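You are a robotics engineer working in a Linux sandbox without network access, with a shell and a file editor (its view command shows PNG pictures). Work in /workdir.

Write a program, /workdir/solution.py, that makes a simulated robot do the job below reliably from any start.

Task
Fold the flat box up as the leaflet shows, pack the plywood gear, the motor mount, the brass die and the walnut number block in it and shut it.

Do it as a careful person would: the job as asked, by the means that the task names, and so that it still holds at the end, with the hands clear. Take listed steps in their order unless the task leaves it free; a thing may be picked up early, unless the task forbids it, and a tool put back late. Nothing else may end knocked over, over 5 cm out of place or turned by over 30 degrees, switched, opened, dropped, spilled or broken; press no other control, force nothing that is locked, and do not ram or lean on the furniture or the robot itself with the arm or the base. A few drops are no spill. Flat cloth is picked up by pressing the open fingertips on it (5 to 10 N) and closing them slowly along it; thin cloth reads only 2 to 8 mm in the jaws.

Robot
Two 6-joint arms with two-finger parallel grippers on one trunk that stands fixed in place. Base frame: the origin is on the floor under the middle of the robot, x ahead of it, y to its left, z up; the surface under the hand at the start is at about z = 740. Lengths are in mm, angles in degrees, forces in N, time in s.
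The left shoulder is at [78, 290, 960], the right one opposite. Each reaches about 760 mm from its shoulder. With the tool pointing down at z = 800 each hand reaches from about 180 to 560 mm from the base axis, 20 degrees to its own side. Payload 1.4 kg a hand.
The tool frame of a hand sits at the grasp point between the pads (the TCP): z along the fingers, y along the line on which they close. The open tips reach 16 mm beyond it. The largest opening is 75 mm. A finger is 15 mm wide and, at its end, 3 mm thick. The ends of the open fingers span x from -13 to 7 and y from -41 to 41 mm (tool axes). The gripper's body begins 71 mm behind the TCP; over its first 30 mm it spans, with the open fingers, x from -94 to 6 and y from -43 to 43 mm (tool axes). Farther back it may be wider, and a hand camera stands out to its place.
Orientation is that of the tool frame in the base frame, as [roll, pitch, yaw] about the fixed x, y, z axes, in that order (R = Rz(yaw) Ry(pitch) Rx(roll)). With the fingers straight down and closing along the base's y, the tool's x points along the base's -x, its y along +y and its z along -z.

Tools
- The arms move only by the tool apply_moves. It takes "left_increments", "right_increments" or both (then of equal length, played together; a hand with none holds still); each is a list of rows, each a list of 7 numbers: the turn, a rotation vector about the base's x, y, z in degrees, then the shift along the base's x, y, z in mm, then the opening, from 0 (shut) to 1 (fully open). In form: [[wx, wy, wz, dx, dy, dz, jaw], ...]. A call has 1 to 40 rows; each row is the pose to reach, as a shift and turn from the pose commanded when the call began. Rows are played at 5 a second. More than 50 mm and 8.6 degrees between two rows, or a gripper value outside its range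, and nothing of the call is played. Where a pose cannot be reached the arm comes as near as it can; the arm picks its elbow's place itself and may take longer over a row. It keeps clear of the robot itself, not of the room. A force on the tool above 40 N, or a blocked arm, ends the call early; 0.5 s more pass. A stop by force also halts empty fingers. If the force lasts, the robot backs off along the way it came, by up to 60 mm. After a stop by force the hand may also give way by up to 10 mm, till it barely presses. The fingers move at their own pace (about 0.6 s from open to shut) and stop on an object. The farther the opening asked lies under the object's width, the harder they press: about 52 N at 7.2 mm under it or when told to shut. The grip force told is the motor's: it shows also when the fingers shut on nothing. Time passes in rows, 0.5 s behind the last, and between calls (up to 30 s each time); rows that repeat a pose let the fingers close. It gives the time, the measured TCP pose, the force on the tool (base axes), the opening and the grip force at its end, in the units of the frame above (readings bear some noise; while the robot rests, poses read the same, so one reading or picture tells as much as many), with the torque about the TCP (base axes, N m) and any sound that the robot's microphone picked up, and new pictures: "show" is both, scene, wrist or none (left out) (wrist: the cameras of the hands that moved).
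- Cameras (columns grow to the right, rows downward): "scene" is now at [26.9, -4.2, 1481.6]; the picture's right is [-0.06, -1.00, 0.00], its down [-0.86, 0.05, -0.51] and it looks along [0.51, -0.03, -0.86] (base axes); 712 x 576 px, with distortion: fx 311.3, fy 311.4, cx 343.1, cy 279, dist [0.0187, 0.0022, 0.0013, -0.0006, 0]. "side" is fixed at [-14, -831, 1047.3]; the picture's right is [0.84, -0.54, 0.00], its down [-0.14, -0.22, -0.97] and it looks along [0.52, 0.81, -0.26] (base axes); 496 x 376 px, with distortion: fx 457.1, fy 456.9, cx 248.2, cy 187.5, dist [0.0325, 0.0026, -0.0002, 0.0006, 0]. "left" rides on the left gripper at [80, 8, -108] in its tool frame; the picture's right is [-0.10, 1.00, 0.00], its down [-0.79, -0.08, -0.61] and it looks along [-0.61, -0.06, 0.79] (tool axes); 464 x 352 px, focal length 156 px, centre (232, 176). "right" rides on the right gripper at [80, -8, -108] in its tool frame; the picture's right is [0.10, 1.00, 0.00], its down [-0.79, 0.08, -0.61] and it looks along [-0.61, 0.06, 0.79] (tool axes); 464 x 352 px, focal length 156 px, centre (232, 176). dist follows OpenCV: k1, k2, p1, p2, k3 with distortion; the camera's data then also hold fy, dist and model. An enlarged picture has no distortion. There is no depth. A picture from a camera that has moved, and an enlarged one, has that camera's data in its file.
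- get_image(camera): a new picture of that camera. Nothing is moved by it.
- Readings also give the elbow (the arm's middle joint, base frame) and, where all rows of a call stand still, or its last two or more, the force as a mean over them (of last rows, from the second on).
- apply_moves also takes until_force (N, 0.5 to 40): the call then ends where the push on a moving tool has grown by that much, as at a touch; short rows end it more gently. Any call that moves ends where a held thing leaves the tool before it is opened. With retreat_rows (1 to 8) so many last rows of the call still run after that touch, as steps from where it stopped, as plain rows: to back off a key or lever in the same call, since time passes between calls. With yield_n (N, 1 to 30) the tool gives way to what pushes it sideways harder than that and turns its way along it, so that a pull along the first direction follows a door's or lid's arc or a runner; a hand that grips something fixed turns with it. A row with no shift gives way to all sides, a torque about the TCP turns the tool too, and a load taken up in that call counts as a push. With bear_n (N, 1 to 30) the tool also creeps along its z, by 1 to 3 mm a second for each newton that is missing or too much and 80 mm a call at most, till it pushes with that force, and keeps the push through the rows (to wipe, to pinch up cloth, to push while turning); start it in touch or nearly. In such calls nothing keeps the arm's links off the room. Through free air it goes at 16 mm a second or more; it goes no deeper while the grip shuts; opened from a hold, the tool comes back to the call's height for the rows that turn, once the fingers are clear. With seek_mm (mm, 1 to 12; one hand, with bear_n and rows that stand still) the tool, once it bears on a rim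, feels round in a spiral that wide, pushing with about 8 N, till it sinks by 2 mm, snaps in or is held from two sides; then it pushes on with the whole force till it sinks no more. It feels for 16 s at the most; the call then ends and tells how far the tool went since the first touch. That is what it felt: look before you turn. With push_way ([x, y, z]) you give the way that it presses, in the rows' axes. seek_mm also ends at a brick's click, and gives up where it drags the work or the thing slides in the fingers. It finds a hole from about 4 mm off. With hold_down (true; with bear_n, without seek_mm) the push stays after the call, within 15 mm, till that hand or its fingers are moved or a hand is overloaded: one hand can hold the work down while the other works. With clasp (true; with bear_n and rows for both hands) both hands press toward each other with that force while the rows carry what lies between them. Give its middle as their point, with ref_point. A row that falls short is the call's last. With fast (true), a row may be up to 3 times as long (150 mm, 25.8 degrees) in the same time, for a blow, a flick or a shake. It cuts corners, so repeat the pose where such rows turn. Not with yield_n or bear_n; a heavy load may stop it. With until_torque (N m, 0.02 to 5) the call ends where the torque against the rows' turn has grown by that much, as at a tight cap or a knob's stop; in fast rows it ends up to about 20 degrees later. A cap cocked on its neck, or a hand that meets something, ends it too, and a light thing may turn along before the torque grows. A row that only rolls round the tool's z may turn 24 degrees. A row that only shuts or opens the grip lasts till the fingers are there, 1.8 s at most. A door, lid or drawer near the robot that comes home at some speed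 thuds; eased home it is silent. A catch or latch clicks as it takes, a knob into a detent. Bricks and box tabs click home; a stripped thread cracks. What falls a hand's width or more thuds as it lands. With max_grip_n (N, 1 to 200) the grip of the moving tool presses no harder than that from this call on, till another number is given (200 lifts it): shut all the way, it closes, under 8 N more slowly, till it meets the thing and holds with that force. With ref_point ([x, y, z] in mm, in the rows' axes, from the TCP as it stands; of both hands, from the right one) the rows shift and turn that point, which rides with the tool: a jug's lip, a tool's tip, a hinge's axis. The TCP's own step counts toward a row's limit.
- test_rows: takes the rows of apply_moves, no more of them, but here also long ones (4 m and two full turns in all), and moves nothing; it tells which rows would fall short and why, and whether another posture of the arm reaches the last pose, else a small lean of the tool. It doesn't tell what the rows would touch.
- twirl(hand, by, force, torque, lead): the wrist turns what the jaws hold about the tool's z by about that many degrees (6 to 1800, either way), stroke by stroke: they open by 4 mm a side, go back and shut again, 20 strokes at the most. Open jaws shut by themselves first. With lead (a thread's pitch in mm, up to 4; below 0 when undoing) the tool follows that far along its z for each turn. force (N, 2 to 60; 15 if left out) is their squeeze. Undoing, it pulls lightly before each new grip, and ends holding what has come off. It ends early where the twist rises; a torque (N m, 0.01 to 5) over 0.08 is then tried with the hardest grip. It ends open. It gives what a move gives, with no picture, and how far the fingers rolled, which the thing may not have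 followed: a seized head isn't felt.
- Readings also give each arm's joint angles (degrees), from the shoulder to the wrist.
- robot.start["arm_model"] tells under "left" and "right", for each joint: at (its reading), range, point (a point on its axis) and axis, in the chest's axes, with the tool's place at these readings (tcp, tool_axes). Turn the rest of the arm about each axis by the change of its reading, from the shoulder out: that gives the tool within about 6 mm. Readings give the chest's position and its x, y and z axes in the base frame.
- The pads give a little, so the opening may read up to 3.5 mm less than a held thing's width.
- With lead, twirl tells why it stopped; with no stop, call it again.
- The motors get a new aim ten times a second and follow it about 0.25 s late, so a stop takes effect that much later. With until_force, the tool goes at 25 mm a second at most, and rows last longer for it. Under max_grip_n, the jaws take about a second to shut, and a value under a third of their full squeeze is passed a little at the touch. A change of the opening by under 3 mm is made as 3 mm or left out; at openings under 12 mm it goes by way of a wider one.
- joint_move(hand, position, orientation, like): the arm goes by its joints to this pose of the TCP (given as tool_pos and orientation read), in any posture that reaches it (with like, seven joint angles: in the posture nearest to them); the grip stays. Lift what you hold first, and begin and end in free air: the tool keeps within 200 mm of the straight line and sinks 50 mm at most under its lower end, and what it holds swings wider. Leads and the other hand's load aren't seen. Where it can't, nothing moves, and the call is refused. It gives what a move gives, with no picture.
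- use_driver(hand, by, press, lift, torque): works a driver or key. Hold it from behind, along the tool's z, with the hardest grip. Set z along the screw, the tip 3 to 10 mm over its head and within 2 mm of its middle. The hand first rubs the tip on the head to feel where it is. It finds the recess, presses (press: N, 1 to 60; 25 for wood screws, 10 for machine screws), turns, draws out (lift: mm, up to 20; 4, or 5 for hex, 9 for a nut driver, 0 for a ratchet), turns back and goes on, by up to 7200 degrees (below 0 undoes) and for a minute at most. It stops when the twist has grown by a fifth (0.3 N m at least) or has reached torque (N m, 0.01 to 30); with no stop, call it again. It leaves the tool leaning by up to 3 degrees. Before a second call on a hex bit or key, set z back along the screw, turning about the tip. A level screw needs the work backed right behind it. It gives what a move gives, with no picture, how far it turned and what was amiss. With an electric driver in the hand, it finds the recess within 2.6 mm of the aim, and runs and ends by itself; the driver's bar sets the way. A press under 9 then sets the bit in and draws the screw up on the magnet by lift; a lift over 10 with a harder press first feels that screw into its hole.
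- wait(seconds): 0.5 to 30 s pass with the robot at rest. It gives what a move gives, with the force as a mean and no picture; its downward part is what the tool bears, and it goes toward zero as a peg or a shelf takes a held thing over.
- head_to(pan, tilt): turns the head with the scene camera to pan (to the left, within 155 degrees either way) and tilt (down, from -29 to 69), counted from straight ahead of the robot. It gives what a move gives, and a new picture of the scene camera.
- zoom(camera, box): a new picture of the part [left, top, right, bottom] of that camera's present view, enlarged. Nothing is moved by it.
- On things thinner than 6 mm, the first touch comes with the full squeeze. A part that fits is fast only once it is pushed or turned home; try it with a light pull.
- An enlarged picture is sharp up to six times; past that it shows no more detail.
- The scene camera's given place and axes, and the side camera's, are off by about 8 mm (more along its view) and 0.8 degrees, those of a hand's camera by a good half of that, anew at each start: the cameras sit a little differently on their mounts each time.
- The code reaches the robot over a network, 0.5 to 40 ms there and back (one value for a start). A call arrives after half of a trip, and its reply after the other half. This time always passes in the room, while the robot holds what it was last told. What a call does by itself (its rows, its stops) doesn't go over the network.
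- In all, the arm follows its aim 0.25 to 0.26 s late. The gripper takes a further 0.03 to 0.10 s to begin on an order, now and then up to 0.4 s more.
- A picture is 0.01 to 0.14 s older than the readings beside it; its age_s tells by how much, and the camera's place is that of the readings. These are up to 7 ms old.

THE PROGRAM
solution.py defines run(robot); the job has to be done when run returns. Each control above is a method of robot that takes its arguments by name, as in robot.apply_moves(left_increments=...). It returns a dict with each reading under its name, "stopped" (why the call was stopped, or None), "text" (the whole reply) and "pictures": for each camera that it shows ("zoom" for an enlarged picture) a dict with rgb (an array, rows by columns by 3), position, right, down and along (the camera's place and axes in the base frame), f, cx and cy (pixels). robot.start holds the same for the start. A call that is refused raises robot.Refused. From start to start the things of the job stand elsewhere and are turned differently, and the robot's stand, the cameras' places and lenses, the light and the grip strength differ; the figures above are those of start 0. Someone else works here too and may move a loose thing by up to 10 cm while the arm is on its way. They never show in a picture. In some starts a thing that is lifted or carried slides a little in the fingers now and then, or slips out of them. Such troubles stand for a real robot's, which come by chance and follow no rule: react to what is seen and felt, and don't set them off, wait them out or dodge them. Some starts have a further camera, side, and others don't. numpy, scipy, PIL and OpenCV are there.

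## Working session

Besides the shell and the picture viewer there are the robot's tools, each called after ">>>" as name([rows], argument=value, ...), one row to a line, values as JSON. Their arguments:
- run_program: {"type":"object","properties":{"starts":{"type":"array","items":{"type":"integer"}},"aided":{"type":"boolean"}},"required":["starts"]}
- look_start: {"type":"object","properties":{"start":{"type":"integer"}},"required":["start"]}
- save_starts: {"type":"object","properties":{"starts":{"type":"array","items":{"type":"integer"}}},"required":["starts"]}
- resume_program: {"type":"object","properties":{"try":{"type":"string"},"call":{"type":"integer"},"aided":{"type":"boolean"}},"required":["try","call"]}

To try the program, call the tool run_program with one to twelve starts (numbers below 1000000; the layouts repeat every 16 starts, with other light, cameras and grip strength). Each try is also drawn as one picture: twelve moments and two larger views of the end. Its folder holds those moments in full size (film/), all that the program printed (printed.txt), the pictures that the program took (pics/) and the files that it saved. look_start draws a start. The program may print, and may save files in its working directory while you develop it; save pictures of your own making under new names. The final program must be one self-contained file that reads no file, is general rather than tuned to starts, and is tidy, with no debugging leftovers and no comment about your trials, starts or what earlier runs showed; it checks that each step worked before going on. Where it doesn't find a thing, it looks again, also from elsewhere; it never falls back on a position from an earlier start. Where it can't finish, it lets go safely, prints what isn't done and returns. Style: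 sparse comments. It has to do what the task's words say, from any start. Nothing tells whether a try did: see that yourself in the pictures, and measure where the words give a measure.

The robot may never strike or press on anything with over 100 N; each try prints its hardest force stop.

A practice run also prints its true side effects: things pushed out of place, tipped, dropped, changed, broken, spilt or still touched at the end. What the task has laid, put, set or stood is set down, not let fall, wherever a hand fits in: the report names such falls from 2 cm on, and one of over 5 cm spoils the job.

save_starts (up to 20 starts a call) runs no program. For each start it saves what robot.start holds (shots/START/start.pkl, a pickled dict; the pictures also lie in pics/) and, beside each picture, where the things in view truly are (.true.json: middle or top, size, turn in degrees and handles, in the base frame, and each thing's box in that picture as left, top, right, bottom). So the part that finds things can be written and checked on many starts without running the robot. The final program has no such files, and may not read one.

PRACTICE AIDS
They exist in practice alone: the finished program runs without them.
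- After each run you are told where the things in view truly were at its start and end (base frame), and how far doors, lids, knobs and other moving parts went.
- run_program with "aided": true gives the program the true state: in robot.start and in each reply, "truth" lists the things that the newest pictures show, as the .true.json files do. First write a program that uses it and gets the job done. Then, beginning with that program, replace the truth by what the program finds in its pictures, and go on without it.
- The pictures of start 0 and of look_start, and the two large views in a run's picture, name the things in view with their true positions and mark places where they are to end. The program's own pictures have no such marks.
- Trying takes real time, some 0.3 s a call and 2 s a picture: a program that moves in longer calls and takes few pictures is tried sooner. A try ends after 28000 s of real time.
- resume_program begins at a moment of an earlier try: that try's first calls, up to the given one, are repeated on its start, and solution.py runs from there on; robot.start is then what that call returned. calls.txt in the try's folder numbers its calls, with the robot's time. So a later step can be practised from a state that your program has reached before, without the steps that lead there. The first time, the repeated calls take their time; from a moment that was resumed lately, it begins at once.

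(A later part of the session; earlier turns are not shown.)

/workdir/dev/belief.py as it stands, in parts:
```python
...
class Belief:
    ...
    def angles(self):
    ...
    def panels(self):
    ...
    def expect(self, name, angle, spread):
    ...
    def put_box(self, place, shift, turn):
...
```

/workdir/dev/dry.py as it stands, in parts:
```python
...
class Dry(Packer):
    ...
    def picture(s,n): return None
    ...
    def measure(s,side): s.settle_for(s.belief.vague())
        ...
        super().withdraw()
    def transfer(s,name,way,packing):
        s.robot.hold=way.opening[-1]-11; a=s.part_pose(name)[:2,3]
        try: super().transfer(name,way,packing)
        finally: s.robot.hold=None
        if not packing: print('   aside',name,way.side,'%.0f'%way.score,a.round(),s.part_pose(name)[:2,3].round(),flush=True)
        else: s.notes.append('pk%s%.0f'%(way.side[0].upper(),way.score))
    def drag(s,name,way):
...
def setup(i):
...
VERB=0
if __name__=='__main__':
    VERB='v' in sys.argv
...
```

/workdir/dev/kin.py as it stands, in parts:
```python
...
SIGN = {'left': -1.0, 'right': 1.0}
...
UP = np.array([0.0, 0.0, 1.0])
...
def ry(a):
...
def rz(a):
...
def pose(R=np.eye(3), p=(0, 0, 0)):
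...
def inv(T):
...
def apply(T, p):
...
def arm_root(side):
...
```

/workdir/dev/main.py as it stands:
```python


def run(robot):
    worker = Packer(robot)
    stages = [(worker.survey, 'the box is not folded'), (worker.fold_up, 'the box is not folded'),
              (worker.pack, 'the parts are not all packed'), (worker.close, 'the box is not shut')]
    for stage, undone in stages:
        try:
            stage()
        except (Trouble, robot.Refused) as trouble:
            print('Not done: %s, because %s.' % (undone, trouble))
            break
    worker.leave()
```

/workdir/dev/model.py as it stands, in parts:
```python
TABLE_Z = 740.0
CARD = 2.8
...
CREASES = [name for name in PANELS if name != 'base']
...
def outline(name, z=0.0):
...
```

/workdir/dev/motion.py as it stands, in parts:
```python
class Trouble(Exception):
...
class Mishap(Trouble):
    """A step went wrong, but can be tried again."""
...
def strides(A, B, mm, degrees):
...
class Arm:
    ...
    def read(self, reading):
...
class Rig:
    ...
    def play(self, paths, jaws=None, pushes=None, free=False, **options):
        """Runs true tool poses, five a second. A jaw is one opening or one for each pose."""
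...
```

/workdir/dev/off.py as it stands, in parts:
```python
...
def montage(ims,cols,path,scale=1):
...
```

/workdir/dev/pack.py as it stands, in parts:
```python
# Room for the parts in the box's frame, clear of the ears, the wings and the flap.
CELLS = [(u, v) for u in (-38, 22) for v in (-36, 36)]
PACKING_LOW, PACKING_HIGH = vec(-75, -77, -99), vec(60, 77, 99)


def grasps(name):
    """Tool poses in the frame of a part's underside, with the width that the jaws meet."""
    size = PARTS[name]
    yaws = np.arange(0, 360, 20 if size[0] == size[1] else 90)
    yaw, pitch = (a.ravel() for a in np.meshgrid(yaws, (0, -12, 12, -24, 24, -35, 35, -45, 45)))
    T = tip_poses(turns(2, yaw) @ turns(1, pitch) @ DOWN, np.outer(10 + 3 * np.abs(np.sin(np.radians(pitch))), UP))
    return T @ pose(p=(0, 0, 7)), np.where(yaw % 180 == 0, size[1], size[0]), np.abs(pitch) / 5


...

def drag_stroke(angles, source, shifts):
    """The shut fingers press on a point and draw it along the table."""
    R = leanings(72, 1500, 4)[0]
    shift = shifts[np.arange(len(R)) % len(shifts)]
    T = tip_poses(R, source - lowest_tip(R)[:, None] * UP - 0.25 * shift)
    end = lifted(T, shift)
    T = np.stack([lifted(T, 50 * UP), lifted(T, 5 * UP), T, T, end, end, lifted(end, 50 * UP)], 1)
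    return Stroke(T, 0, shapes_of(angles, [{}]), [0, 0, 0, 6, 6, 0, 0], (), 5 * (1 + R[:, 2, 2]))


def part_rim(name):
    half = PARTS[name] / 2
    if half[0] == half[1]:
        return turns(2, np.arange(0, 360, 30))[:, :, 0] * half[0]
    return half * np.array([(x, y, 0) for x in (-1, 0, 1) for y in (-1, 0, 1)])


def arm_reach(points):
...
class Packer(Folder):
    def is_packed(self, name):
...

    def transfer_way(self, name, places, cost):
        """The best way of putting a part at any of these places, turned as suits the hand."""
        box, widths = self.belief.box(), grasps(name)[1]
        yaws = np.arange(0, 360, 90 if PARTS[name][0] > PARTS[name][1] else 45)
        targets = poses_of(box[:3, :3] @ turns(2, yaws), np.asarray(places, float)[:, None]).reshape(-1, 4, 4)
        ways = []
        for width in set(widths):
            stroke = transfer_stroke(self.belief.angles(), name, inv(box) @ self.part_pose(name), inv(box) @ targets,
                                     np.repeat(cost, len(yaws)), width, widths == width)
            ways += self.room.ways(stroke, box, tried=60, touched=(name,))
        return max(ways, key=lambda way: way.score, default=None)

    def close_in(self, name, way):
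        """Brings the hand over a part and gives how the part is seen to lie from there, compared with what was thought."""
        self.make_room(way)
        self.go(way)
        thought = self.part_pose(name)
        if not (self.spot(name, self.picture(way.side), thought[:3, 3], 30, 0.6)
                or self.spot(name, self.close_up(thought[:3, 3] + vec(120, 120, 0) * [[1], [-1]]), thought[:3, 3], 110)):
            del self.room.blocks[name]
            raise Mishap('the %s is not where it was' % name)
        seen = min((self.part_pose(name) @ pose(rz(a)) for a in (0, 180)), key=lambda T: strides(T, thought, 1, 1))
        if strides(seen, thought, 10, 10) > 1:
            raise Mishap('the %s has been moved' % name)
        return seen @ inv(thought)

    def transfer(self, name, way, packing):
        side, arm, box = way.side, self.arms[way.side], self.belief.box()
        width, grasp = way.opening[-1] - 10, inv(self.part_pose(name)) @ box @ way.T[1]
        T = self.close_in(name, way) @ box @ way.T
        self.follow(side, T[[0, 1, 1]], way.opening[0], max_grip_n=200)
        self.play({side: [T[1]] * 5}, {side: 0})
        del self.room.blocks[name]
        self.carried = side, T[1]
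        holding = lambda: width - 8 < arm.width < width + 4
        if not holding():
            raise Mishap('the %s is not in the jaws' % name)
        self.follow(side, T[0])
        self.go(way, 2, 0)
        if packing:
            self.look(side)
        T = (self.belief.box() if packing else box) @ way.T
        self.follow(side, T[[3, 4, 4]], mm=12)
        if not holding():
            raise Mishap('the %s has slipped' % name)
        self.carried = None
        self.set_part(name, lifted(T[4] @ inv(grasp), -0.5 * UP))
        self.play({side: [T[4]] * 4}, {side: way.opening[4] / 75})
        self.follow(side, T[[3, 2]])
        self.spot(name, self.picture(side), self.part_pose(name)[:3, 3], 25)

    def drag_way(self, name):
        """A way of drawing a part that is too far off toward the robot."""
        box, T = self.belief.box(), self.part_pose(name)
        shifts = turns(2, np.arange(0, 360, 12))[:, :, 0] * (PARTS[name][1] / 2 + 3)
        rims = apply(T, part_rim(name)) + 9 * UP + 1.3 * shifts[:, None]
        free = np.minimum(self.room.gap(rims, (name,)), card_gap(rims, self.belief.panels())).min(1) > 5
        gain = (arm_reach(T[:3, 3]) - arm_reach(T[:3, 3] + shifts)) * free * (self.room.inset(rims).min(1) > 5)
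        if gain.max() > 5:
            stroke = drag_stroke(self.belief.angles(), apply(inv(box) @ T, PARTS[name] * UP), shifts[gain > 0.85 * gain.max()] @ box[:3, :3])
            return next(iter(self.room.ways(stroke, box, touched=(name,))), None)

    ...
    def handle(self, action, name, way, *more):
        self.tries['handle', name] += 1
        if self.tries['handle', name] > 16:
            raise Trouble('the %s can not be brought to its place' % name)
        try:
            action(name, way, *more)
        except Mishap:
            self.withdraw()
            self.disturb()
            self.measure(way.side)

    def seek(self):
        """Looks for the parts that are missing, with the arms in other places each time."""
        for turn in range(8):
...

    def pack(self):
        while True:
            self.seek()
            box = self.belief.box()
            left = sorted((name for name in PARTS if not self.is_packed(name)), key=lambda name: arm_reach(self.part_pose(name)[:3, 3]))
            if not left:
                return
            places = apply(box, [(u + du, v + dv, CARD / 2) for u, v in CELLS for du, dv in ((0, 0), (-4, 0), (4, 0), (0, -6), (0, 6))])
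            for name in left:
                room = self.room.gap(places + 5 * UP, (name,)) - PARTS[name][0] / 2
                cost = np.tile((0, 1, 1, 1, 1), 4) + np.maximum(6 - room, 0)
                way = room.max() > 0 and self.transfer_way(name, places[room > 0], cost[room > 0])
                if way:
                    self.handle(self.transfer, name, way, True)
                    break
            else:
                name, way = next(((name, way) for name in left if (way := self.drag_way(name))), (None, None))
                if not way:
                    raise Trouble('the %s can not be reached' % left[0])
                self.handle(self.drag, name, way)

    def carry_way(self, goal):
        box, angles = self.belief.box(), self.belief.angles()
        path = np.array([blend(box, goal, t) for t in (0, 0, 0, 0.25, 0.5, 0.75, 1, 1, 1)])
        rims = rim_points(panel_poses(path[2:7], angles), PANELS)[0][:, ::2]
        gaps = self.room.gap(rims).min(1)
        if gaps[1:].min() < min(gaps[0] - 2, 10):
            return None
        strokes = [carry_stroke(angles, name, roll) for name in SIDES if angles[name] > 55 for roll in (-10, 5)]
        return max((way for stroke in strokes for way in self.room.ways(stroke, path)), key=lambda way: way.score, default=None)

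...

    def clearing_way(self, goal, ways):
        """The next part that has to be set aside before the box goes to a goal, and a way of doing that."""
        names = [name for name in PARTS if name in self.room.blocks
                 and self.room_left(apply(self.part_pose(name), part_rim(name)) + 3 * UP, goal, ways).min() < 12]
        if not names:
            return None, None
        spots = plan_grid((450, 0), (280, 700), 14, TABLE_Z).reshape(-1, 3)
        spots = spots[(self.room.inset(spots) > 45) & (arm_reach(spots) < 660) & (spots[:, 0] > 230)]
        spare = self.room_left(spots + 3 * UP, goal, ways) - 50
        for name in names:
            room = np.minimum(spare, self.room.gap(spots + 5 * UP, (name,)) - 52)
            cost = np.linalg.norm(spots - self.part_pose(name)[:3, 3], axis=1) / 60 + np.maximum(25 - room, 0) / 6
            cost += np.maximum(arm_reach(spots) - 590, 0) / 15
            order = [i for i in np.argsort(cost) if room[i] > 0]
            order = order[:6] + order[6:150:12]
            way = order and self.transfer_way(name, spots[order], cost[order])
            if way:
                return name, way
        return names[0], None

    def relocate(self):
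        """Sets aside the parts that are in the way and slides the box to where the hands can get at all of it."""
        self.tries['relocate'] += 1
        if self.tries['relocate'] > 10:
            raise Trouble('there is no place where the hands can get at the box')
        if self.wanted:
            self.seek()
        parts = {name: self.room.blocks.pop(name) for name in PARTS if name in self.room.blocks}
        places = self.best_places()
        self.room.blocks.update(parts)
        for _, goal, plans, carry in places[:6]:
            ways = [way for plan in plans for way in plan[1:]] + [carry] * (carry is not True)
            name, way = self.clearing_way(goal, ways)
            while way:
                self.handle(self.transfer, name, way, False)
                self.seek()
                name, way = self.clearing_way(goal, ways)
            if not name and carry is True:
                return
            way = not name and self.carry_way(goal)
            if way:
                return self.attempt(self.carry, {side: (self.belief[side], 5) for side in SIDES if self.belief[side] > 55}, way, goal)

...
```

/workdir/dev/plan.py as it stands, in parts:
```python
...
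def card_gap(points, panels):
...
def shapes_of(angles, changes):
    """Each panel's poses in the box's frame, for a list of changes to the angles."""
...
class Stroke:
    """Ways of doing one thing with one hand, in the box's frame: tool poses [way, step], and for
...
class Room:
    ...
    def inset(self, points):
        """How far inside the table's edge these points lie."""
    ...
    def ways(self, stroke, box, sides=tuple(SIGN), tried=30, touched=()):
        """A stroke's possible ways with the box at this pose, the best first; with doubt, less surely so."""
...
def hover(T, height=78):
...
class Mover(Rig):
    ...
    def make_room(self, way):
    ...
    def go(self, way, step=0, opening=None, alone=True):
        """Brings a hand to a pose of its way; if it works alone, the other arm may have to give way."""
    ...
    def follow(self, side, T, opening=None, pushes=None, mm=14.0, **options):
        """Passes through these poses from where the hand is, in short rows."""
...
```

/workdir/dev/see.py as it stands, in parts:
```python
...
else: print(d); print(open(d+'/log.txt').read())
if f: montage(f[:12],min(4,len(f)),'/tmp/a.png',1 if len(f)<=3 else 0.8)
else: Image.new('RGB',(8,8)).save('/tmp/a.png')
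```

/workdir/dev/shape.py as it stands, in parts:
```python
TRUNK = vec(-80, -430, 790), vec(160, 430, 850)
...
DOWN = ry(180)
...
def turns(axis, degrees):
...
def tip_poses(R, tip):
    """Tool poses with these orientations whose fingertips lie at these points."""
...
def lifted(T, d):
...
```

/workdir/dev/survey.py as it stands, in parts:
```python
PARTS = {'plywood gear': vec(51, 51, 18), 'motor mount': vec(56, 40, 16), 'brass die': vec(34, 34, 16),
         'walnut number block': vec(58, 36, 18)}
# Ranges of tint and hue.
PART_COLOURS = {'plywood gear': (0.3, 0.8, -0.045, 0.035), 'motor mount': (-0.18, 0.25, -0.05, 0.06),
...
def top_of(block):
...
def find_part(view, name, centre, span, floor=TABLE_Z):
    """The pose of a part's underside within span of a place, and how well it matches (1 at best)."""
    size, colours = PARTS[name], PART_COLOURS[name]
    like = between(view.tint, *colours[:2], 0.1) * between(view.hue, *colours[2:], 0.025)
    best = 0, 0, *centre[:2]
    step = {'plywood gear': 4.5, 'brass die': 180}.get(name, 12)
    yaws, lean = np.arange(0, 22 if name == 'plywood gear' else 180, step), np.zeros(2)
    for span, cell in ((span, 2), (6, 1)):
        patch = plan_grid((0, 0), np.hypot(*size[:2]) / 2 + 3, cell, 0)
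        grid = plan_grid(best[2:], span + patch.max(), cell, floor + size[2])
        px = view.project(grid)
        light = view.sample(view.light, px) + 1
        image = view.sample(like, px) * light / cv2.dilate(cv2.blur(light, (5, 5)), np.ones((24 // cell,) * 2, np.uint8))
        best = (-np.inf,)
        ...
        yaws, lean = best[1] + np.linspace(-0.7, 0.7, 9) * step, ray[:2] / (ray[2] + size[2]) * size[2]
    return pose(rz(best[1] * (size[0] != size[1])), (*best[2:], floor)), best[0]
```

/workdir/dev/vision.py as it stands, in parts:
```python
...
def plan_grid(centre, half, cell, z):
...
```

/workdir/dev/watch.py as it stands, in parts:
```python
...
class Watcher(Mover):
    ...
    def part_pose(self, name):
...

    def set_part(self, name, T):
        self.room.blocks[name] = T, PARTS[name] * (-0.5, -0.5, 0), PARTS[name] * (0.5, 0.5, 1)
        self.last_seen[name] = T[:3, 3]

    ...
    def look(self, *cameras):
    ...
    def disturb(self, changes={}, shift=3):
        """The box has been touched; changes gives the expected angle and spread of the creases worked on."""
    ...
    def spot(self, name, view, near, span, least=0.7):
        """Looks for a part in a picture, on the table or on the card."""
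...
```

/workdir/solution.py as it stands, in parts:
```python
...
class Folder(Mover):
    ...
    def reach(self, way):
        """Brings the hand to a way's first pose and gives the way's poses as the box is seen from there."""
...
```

```bash
cd /workdir/dev; python3 - <<'EOF'
s=open('pack.py').read()
a=s.index('def grasps(name):'); b=s.index('def drag_stroke')
s=s[:a]+'''def grasp_poses(places, yaws, pitch):
    """Tool poses [place, yaw] for gripping a part whose underside lies at these places."""
    tip = np.asarray(places, float)[:, None] + (10 + 3 * abs(np.sin(np.radians(pitch)))) * UP
    return tip_poses(turns(2, yaws) @ ry(pitch) @ DOWN, tip) @ pose(p=(0, 0, 7))


'''+s[b:]
s=s.replace('''def part_rim(name):
    half = PARTS[name] / 2
    if half[0] == half[1]:
''','''def part_rim(name):
    half = PARTS[name] / 2
    if name in ROUND:
''')
a=s.index('    def transfer_way('); b=s.index('    def close_in')
s=s[:a]+'''    def picks(self, name):
        """Ways of gripping a part, for each tilt of the hand and each of the part's widths."""
        box, shapes = self.belief.box(), shapes_of(self.belief.angles(), [{}])
        for pitch in (0, 12, -12, 24, -24, 35, -35, 45, -45):
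            for width, yaws in ([(PARTS[name][0], np.arange(0, 360, 15))] if name in ROUND else zip(PARTS[name][1::-1], ((0, 180), (90, 270)))):
                T = inv(box) @ self.part_pose(name) @ grasp_poses([(0, 0, 0)], yaws, pitch)[0]
                stroke = Stroke(np.stack([hover(T, 75), T], 1), min(width + 22, 75), shapes, 0, ('base',), abs(pitch) / 7 + width / 15)
                yield pitch, width, self.room.ways(stroke, box, touched=(name,))

    def transfer_ways(self, name, places, cost):
        """The best ways of taking a part and of putting it at any of these places, square to the box."""
        box, shapes, best = self.belief.box(), shapes_of(self.belief.angles(), [{}]), (-np.inf, None)
        yaws = np.arange(0, 360, 22.5 if name in ROUND else 90)
        for pitch, width, picks in self.picks(name):
            if not picks or picks[0].score + 14 < best[0]:
                continue
            rims = part_rim(name) @ np.swapaxes(box[:3, :3] @ turns(2, yaws + 90 * (width > PARTS[name][1])), 1, 2)
            gap = self.room.gap(places[:, None, None] + rims + 5 * UP, (name,)).min(-1)
            T = lifted(grasp_poses(apply(inv(box), places), yaws, pitch)[gap > 3], 0.5 * UP)
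            costs = (cost[:, None] + np.maximum(12 - gap, 0) / 2)[gap > 3]
            stroke = Stroke(np.stack([hover(T, 90), hover(T, 30), T], 1), width + 10, shapes, 0, ('base',), costs)
            for put in self.room.ways(stroke, box, sorted({pick.side for pick in picks}), touched=(name,)):
                pick = next(pick for pick in picks if pick.side == put.side)
                if pick.score + put.score > best[0]:
                    best = pick.score + put.score, (pick, put)
        return best[1]

'''+s[b:]
a=s.index('    def transfer(self'); b=s.index('    def drag_way')
s=s[:a]+'''    def transfer(self, name, pick, put, packing):
        side, arm, box = pick.side, self.arms[pick.side], self.belief.box()
        width, grasp = put.opening[0] - 10, inv(self.part_pose(name)) @ box @ pick.T[1]
        T = self.close_in(name, pick) @ box @ pick.T
        self.follow(side, T[[0, 1, 1]], pick.opening[0], max_grip_n=200)
        self.play({side: [T[1]] * 5}, {side: 0})
        del self.room.blocks[name]
        self.carried = side, T[1]
        holding = lambda: width - 8 < arm.width < width + 4
        if not holding():
            raise Mishap('the %s is not in the jaws' % name)
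        self.follow(side, T[0])
        self.make_room(put)
        self.go(put, opening=0)
        if packing:
            self.look(side)
        T = (self.belief.box() if packing else box) @ put.T
        self.follow(side, T[[1, 2, 2]], mm=12)
        if not holding():
            raise Mishap('the %s has slipped' % name)
        self.carried = None
        self.set_part(name, lifted(T[2] @ inv(grasp), -0.5 * UP))
        self.play({side: [T[2]] * 4}, {side: put.opening[0] / 75})
        self.follow(side, T[[1, 0]])
        self.spot(name, self.picture(side), self.part_pose(name)[:3, 3], 25)

'''+s[b:]
a=s.index('    def pack(self)'); b=s.index('    def carry_way')
s=s[:a]+'''    def free_spots(self, name, room_left=lambda spots: 99):
        """Handy places on the table for a part, and what speaks against each."""
        spots = plan_grid((450, 0), (280, 700), 14, TABLE_Z).reshape(-1, 3)
        spots = spots[(self.room.inset(spots) > 45) & (arm_reach(spots) < 660) & (spots[:, 0] > 230)]
        room = np.minimum(room_left(spots + 3 * UP) - 50, self.room.gap(spots + 5 * UP, (name,)) - 52)
        cost = np.linalg.norm(spots - self.part_pose(name)[:3, 3], axis=1) / 60 + np.maximum(25 - room, 0) / 6
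        cost += np.maximum(arm_reach(spots) - 560, 0) / 15
        order = [i for i in np.argsort(cost) if room[i] > 0]
        order = order[:6] + order[6:200:10]
        return spots[order], cost[order]

    def pack_one(self, names):
        """Packs one of these parts, or else brings one to where it is easier to get at."""
        shifts = np.array([(du, dv, 0) for du in (-5, 0, 5) for dv in (-6, 0, 6)])
        places = apply(self.belief.box(), (np.array(CELLS)[:, None] + shifts).reshape(-1, 3))
        for name in names:
            if ways := self.transfer_ways(name, places, np.tile(np.linalg.norm(shifts, axis=1) / 3, len(CELLS))):
                return self.handle(self.transfer, name, *ways, True)
        for name in names:
            apart = lambda spots: np.minimum(card_gap(spots, self.belief.panels()) - 20, np.linalg.norm(spots - self.part_pose(name)[:3, 3], axis=1))
            if ways := self.transfer_ways(name, *self.free_spots(name, apart)):
                return self.handle(self.transfer, name, *ways, False)
            if way := self.drag_way(name):
                return self.handle(self.drag, name, way)
        raise Trouble('the %s can not be reached' % names[0])

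    def pack(self):
        self.seek()
        while left := [name for name in PARTS if not self.is_packed(name)]:
            self.pack_one(left)
            self.seek()

'''+s[b:]
a=s.index('    def clearing_way('); b=s.index('    def relocate')
s=s[:a]+'''    def clear_for(self, goal, ways):
        """Sets aside the parts that are in the way of the box or of the hands, if that can be done."""
        room_left = lambda points: self.room_left(points, goal, ways)
        while names := [name for name in self.wanted if room_left(apply(self.part_pose(name), part_rim(name)) + 3 * UP).min() < 12]:
            for name in names:
                if found := self.transfer_ways(name, *self.free_spots(name, room_left)):
                    self.handle(self.transfer, name, *found, False)
                    self.seek()
                    break
            else:
                return False
        return True

'''+s[b:]
s=s.replace('''            name, way = self.clearing_way(goal, ways)
            while way:
                self.handle(self.transfer, name, way, False)
                self.seek()
                name, way = self.clearing_way(goal, ways)
            if not name and carry is True:
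                return
            way = not name and self.carry_way(goal)
            if way:
''','''            if not self.clear_for(goal, ways):
                continue
            if carry is True:
                return
            if way := self.carry_way(goal):
''')
s=s.replace("CELLS = [(u, v) for u in (-38, 22) for v in (-36, 36)]","CELLS = [(u, v, CARD / 2) for u in (-38, 22) for v in (-36, 36)]")
open('pack.py','w').write(s)
s=open('survey.py').read()
s=s.replace("# Ranges of tint and hue.","ROUND = 'plywood gear', 'brass die'\n# Ranges of tint and hue.")
s=s.replace("return pose(rz(best[1] * (size[0] != size[1])), (*best[2:], floor)), best[0]","return pose(rz(best[1]), (*best[2:], floor)), best[0]")
open('survey.py','w').write(s)
s=open('watch.py').read()
s=s.replace('''    def set_part(self, name, T):
''','''    def set_part(self, name, T):
        T = pose(self.belief.box()[:3, :3], T[:3, 3]) if name in ROUND else T
''')
open('watch.py','w').write(s)
s=open('pack.py').read()
s=s.replace('''        seen = min((self.part_pose(name) @ pose(rz(a)) for a in (0, 180)), key=lambda T: strides(T, thought, 1, 1))
''','''        seen = min((self.part_pose(name) @ pose(rz(a)) for a in (0, 180)), key=lambda T: strides(T, thought, 1, 1))
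        seen = pose(thought[:3, :3], seen[:3, 3]) if name in ROUND else seen
''')
open('pack.py','w').write(s)
s=open('dry.py').read()
s=s.replace('''    def transfer(s,name,way,packing):
        s.robot.hold=way.opening[-1]-11; a=s.part_pose(name)[:2,3]
        try: super().transfer(name,way,packing)''','''    def transfer(s,name,way,put,packing):
        s.robot.hold=put.opening[-1]-11; a=s.part_pose(name)[:2,3]
        try: super().transfer(name,way,put,packing)''')
s=s.replace("else: s.notes.append('pk%s%.0f'%(way.side[0].upper(),way.score))","else: s.notes.append('pk%s%.0f/%.0f'%(way.side[0].upper(),way.score,put.score))")
open('dry.py','w').write(s)
EOF
export OMP_NUM_THREADS=1 OPENBLAS_NUM_THREADS=1; time python3 dry.py 14
```

```text
== 14 [ 325. -154.   33.] ['wall 0', 'wall 1', 'wall 3', 'leaflet', 'plywood gear', 'motor mount', 'brass die', 'walnut number block', 'thing']
   places 34s [(158, 15), (156, 15), (156, 15), (151, 15)]
   aside motor mount right 6 [558. -33.] [ 576. -182.]
   aside brass die left 10 [504.  60.] [506. 168.]
   carry right 16 [400. -60.] 80
   True True prR15 beR4 prR16 beR14 prL1 swR31 swR28 swL31 swL22 roL16 prR16 beR14 prR14 beR1 prR16 beR13 liR22 swR21 pkL-14/8 pkL10/14 drR15 pkR4/15 drR8 drR10 drR12 drR13 drR14 drR14 drR15 pkL-14/2 shR27
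   robot 577 s, 197 calls, cpu 77 s
real	1m18.357s
user	1m2.323s
sys	0m15.964s
```

```bash
cd /workdir/dev; cat > t2.py <<'EOF'
from dry import *
w=setup(14)
print({n:(w.part_pose(n)[:2,3].round(),arm_reach(w.part_pose(n)[:3,3]).round()) for n in PARTS})
w.belief.put_box((400,-60,80),.1,.1)
for n,a in dict(zip(CREASES,[0]*20),front=90,top=78,inner=101,back=38,flap=80).items(): w.belief.expect(n,a,.1)
for n in SIDES+WINGS+FRONT_EARS+BACK_EARS: w.belief.expect(n,85,.1)
w.set_part('motor mount',pose(rz(80),(576,-182,740))); w.set_part('brass die',pose(rz(80),(506,168,740)))
for n in PARTS:
    print(n,[(p,wd,[(x.side[0],round(x.score),round(x.q[1][2])) for x in ws[:1]]) for p,wd,ws in w.picks(n)])
EOF
python3 t2.py
```

```text
{'plywood gear': (array([702., 155.]), np.float64(658.0)), 'motor mount': (array([558., -33.]), np.float64(565.0)), 'brass die': (array([504.,  60.]), np.float64(505.0)), 'walnut number block': (array([713.,  -9.]), np.float64(715.0))}
plywood gear [(0, np.float64(51.0), []), (12, np.float64(51.0), []), (-12, np.float64(51.0), []), (24, np.float64(51.0), []), (-24, np.float64(51.0), []), (35, np.float64(51.0), []), (-35, np.float64(51.0), []), (45, np.float64(51.0), []), (-45, np.float64(51.0), [('l', -14, 45)])]
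motor mount [(0, np.float64(40.0), []), (0, np.float64(56.0), []), (12, np.float64(40.0), [('r', 3, 57)]), (12, np.float64(56.0), []), (-12, np.float64(40.0), []), (-12, np.float64(56.0), []), (24, np.float64(40.0), []), (24, np.float64(56.0), []), (-24, np.float64(40.0), [('r', -8, 51)]), (-24, np.float64(56.0), [('r', -6, 70)]), (35, np.float64(40.0), []), (35, np.float64(56.0), []), (-35, np.float64(40.0), []), (-35, np.float64(56.0), []), (45, np.float64(40.0), []), (45, np.float64(56.0), []), (-45, np.float64(40.0), []), (-45, np.float64(56.0), [])]
brass die [(0, np.float64(34.0), [('l', 12, 76)]), (12, np.float64(34.0), [('l', 10, 85)]), (-12, np.float64(34.0), [('l', 10, 77)]), (24, np.float64(34.0), [('l', 9, 88)]), (-24, np.float64(34.0), [('l', 10, 92)]), (35, np.float64(34.0), [('l', 1, 88)]), (-35, np.float64(34.0), [('l', 9, 97)]), (45, np.float64(34.0), []), (-45, np.float64(34.0), [('l', -2, 103)])]
walnut number block [(0, np.float64(36.0), []), (0, np.float64(58.0), []), (12, np.float64(36.0), []), (12, np.float64(58.0), []), (-12, np.float64(36.0), []), (-12, np.float64(58.0), []), (24, np.float64(36.0), []), (24, np.float64(58.0), []), (-24, np.float64(36.0), []), (-24, np.float64(58.0), []), (35, np.float64(36.0), []), (35, np.float64(58.0), []), (-35, np.float64(36.0), []), (-35, np.float64(58.0), []), (45, np.float64(36.0), []), (45, np.float64(58.0), []), (-45, np.float64(36.0), []), (-45, np.float64(58.0), [])]
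```

```bash
cd /workdir/dev; cat > planview.py <<'EOF'
from dry import *
def draw(w,k=0.3,tag='',extra=()):
    im=np.full((int(1150*k),int(1600*k),3),255,np.uint8)
    P=lambda X:np.int32(np.c_[(800-np.asarray(X)[:,1])*k,(1100-np.asarray(X)[:,0])*k]*16)
    poly=lambda X,c,t=1:cv2.polylines(im,[P(X)],True,c,t,cv2.LINE_AA,4)
    cv2.fillPoly(im,[P(top_of(w.room.table))],(215,230,250),shift=4)
    poly(top_of((np.eye(4),*TRUNK)),(0,0,0))
    for s in SIGN:
        for r in (540,686): poly(arm_root(s)+r*turns(2,np.arange(0,360,5))[:,:,0],(190,190,190))
    for n,T in w.belief.panels().items(): poly(apply(T,outline(n)),(160,90,0))
    for n,b in w.room.blocks.items():
        if n.startswith('wall'): continue
        c={'plywood gear':(200,160,0),'motor mount':(90,90,90),'brass die':(255,120,0),'walnut number block':(120,0,0),'leaflet':(0,0,255)}.get(n,(0,160,0))
        poly(top_of(b),c,2)
    cv2.putText(im,tag,(4,18),0,0.6,(0,0,0),2)
    return im
if __name__=='__main__':
    montage([draw(setup(i),0.27,str(i)) for i in range(16)],4,'/tmp/a.png')
EOF
export OMP_NUM_THREADS=1 OPENBLAS_NUM_THREADS=1; python3 planview.py
```

```text
(no output)
```

View /tmp/a.png

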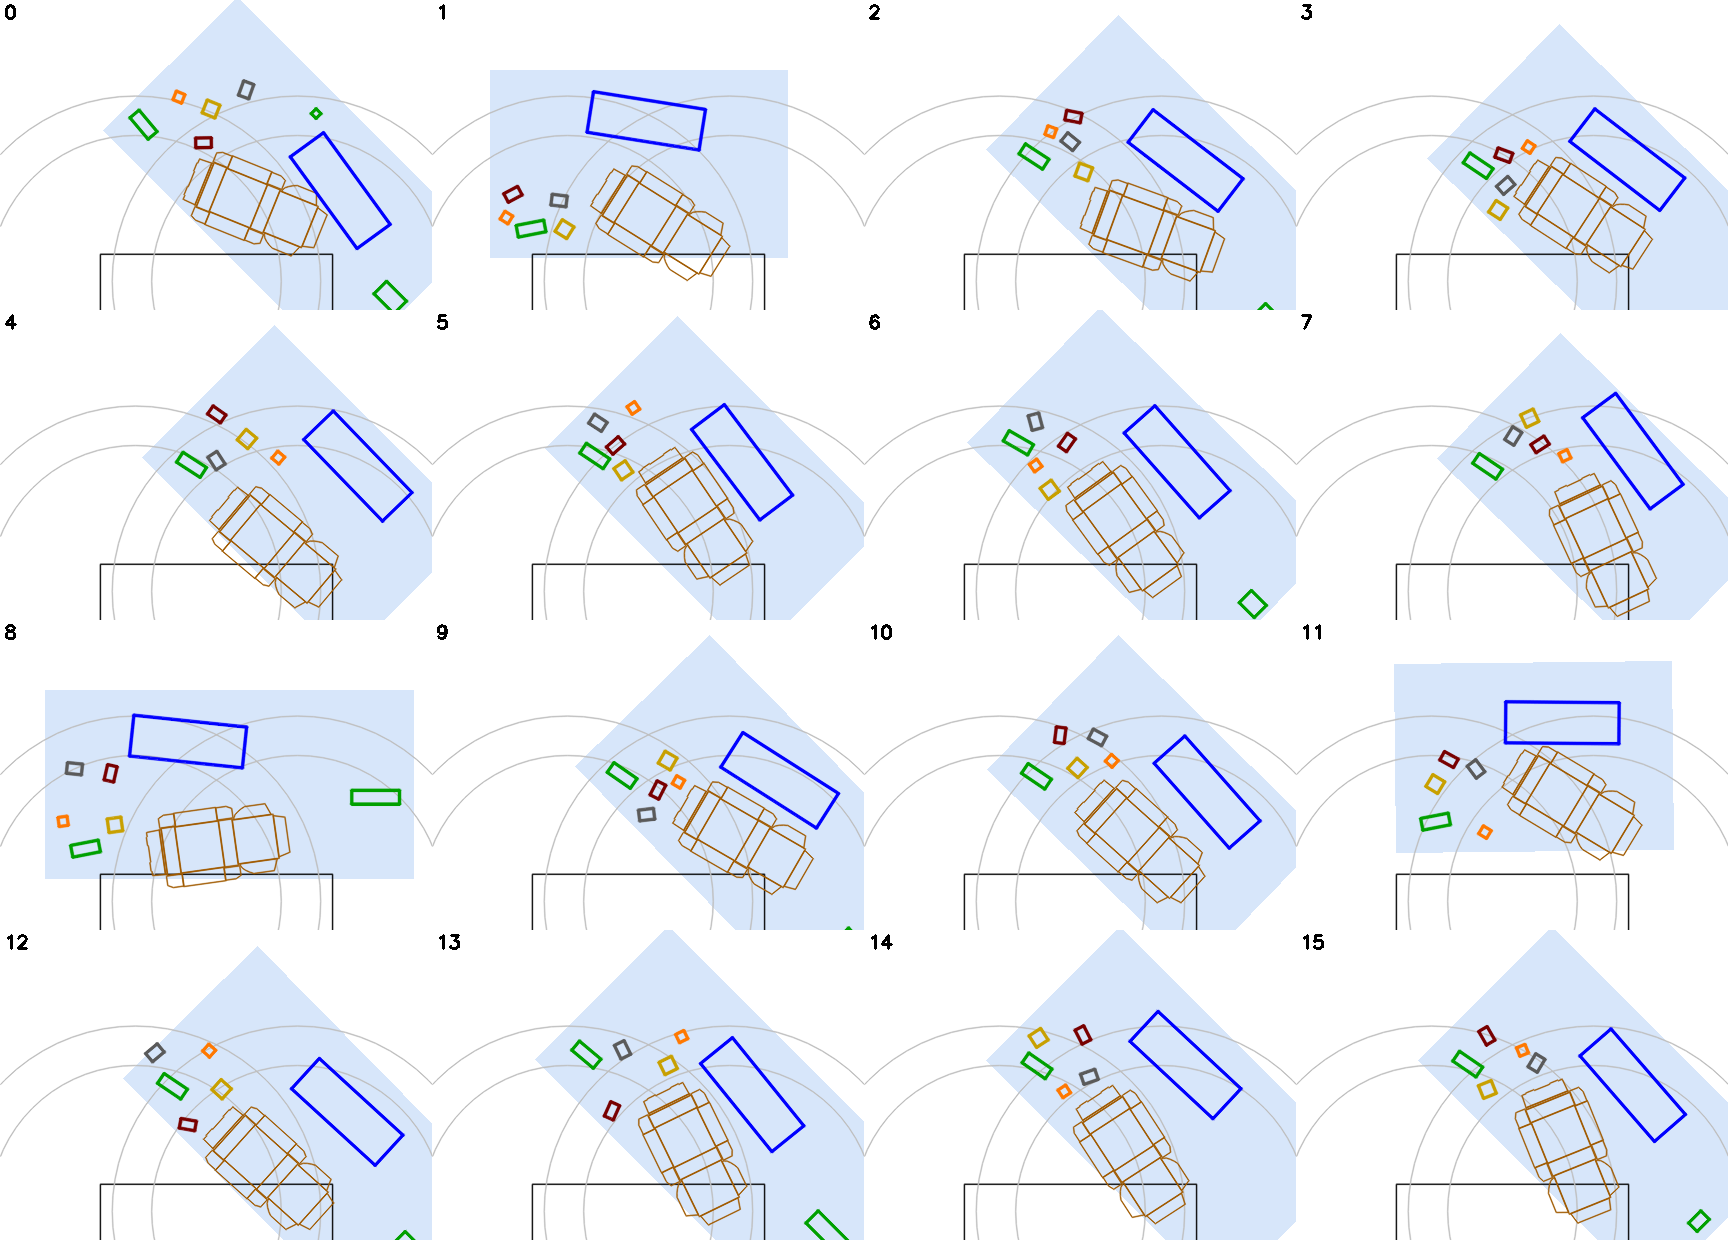

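```bash
cd /workdir/dev; python3 - <<'EOF'
s=open('pack.py').read()
s=s.replace('''    def picks(self, name):
        """Ways of gripping a part, for each tilt of the hand and each of the part's widths."""
        box, shapes = self.belief.box(), shapes_of(self.belief.angles(), [{}])
''','''    def picks(self, name, box, angles):
        """Ways of gripping a part, for each tilt of the hand and each of the part's widths."""
        shapes = shapes_of(angles, [{}])
''')
s=s.replace("in self.picks(name):","in self.picks(name, box, self.belief.angles()):")
a=s.index('    def free_spots('); b=s.index('    def carry_way')
s=s[:a]+'''    def bring_near(self, name, room_left):
        """Puts a part at a handy place on the table where there is room left, or else draws it nearer."""
        spots = plan_grid((450, 0), (280, 700), 14, TABLE_Z).reshape(-1, 3)
        distance = np.linalg.norm(spots - self.part_pose(name)[:3, 3], axis=1)
        keep = (self.room.inset(spots) > 42) & (arm_reach(spots) < 640) & (spots[:, 0] > 230) & (distance > 40)
        spots, distance = spots[keep], distance[keep]
        room = np.minimum(room_left(spots + 3 * UP) - 50, self.room.gap(spots + 5 * UP, (name,)) - 46)
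        cost = distance / 100 + np.maximum(25 - room, 0) / 6 + np.maximum(arm_reach(spots) - 530, 0) / 10
        order = [i for i in np.argsort(cost) if room[i] > 0]
        order = order[:6] + order[6:200:10]
        if ways := order and self.transfer_ways(name, spots[order], cost[order]):
            self.handle(self.transfer, name, *ways, False)
        elif ways := arm_reach(self.part_pose(name)[:3, 3]) > 540 and self.drag_way(name):
            self.handle(self.drag, name, ways)
        return bool(ways)

    def pack_one(self, name):
        shifts = np.array([(du, dv, 0) for du in (-5, 0, 5) for dv in (-6, 0, 6)])
        places = apply(self.belief.box(), (np.array(CELLS)[:, None] + shifts).reshape(-1, 3))
        if ways := self.transfer_ways(name, places, np.tile(np.linalg.norm(shifts, axis=1) / 3, len(CELLS))):
            self.handle(self.transfer, name, *ways, True)
        return bool(ways)

    def nearest_first(self, names):
        return sorted(names, key=lambda name: arm_reach(self.part_pose(name)[:3, 3]))

    def pack(self):
        self.seek()
        beside_box = lambda spots: card_gap(spots, self.belief.panels()) - 20
        while left := self.nearest_first(name for name in PARTS if not self.is_packed(name)):
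            if not any(map(self.pack_one, left)) and not any(self.bring_near(name, beside_box) for name in left):
                raise Trouble('the %s can not be reached' % left[0])

'''+s[b:]
s=s.replace('''            self.disturb()
            self.measure(way.side)

''','''            self.disturb()
            self.measure(way.side)
        self.seek()

''')
a=s.index('    def clear_for('); b=s.index('    def relocate')
s=s[:a]+'''    def clear_for(self, goal, ways):
        """Sets aside the parts that would be in the way of the box or the hands, and fetches those that would be out of reach."""
        room_left = lambda points: self.room_left(points, goal, ways)
        in_way = lambda name: room_left(apply(self.part_pose(name), part_rim(name)) + 3 * UP).min() < 12
        far = lambda name: arm_reach(self.part_pose(name)[:3, 3]) > 600 and not any(
            picks and picks[0].score > -8 for *_, picks in self.picks(name, goal, OPEN_BOX))
        while any(self.bring_near(name, room_left) for name in self.nearest_first(self.wanted) if in_way(name) or far(name)):
            pass
        return not any(map(in_way, self.wanted))

'''+s[b:]
s=s.replace("PACKING_LOW, PACKING_HIGH =","OPEN_BOX = {**dict.fromkeys(CREASES, 88), 'back': 38, 'lid': 0}\nPACKING_LOW, PACKING_HIGH =")
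open('pack.py','w').write(s)
EOF
export OMP_NUM_THREADS=1 OPENBLAS_NUM_THREADS=1; (python3 dry.py 14 0 1 2 3 4 5 6 > /tmp/dry_a.txt 2>&1 &) ; (python3 dry.py 7 8 9 10 11 12 13 15 > /tmp/dry_b.txt 2>&1 &); sleep 5; ls /workdir/runs | tail -3; ls /workdir/runs/058_start14 /workdir/runs/058_start14/pics | head -40; head -c 1500 /workdir/runs/058_start14/calls.txt
```

```text
056_start14
057_start14
058_start14
/workdir/runs/058_start14:
calls.txt
film
film.png
log.txt
pics
printed.txt
snap_001.jpg
snap_002.jpg
snap_003.jpg
snap_004.jpg
snap_005.jpg
snap_006.jpg
snap_007.jpg
snap_008.jpg
solution.py
state_552.pkl

/workdir/runs/058_start14/pics:
584_scene.json
584_scene.png
585_side.json
585_side.png
586_scene.json
586_scene.png
588_side.json
588_side.png
589_scene.json
589_scene.png
592_side.json
592_side.png
593_scene.json
593_scene.png
595_scene.json
595_scene.png
600_side.json
600_side.png
601_zoom.json
601_zoom.png
607_zoom.json
1 4.2 s apply_moves
2 8.1 s apply_moves
3 8.1 s get_image
4 11.0 s apply_moves
5 11.0 s get_image
6 14.5 s apply_moves
7 14.5 s get_image
8 17.1 s apply_moves
9 17.2 s get_image
10 21.5 s apply_moves
11 21.5 s get_image
12 23.9 s apply_moves
13 23.9 s get_image
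14 27.0 s apply_moves
15 27.0 s get_image
16 31.1 s apply_moves
17 31.1 s get_image
18 35.0 s apply_moves
19 35.0 s get_image
20 37.1 s apply_moves
21 37.1 s get_image
22 42.2 s apply_moves
23 42.3 s get_image
24 47.3 s apply_moves
25 47.3 s get_image
26 50.3 s apply_moves
27 50.4 s get_image
28 52.3 s apply_moves
29 52.3 s get_image
30 55.3 s apply_moves
31 55.3 s get_image
32 57.1 s apply_moves
33 57.1 s get_image
34 59.1 s apply_moves
35 59.1 s get_image
36 61.2 s apply_moves
37 61.2 s get_image
38 64.1 s apply_moves
39 64.1 s get_image
40 67.4 s apply_moves
41 67.4 s get_image
42 70.3 s apply_moves
43 70.3 s get_image
44 70.3 s get_image
45 74.8 s apply_moves
46 78.9 s apply_moves
47 78.9 s get_image
48 80.0 s apply_moves
49 80.0 s get_image
50 82.2 s apply_moves
51 82.3 s get_image
52 83.6 s apply_moves
53 83.6 s get_image
54 85.6 s apply_moves
55 85.6 s get_image
56 85.7 s get_image
57 87.5 s apply_moves
58 87.5 s get_image
59 87.5 s get_image
60 89.0 s apply_moves
61 89.0 s get_image
62 91.3 s apply_moves
63 91.3 s get_image
64 92.6 s apply_moves
65 92.7 s get_image
66 94.6 s apply_moves
67 94.7 s get_image
68 94.7 s get_image
69 96.5 s apply_moves
70 96.5 s get_image
71 96.5 s get_image
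72 97.8 s apply_moves
73
```

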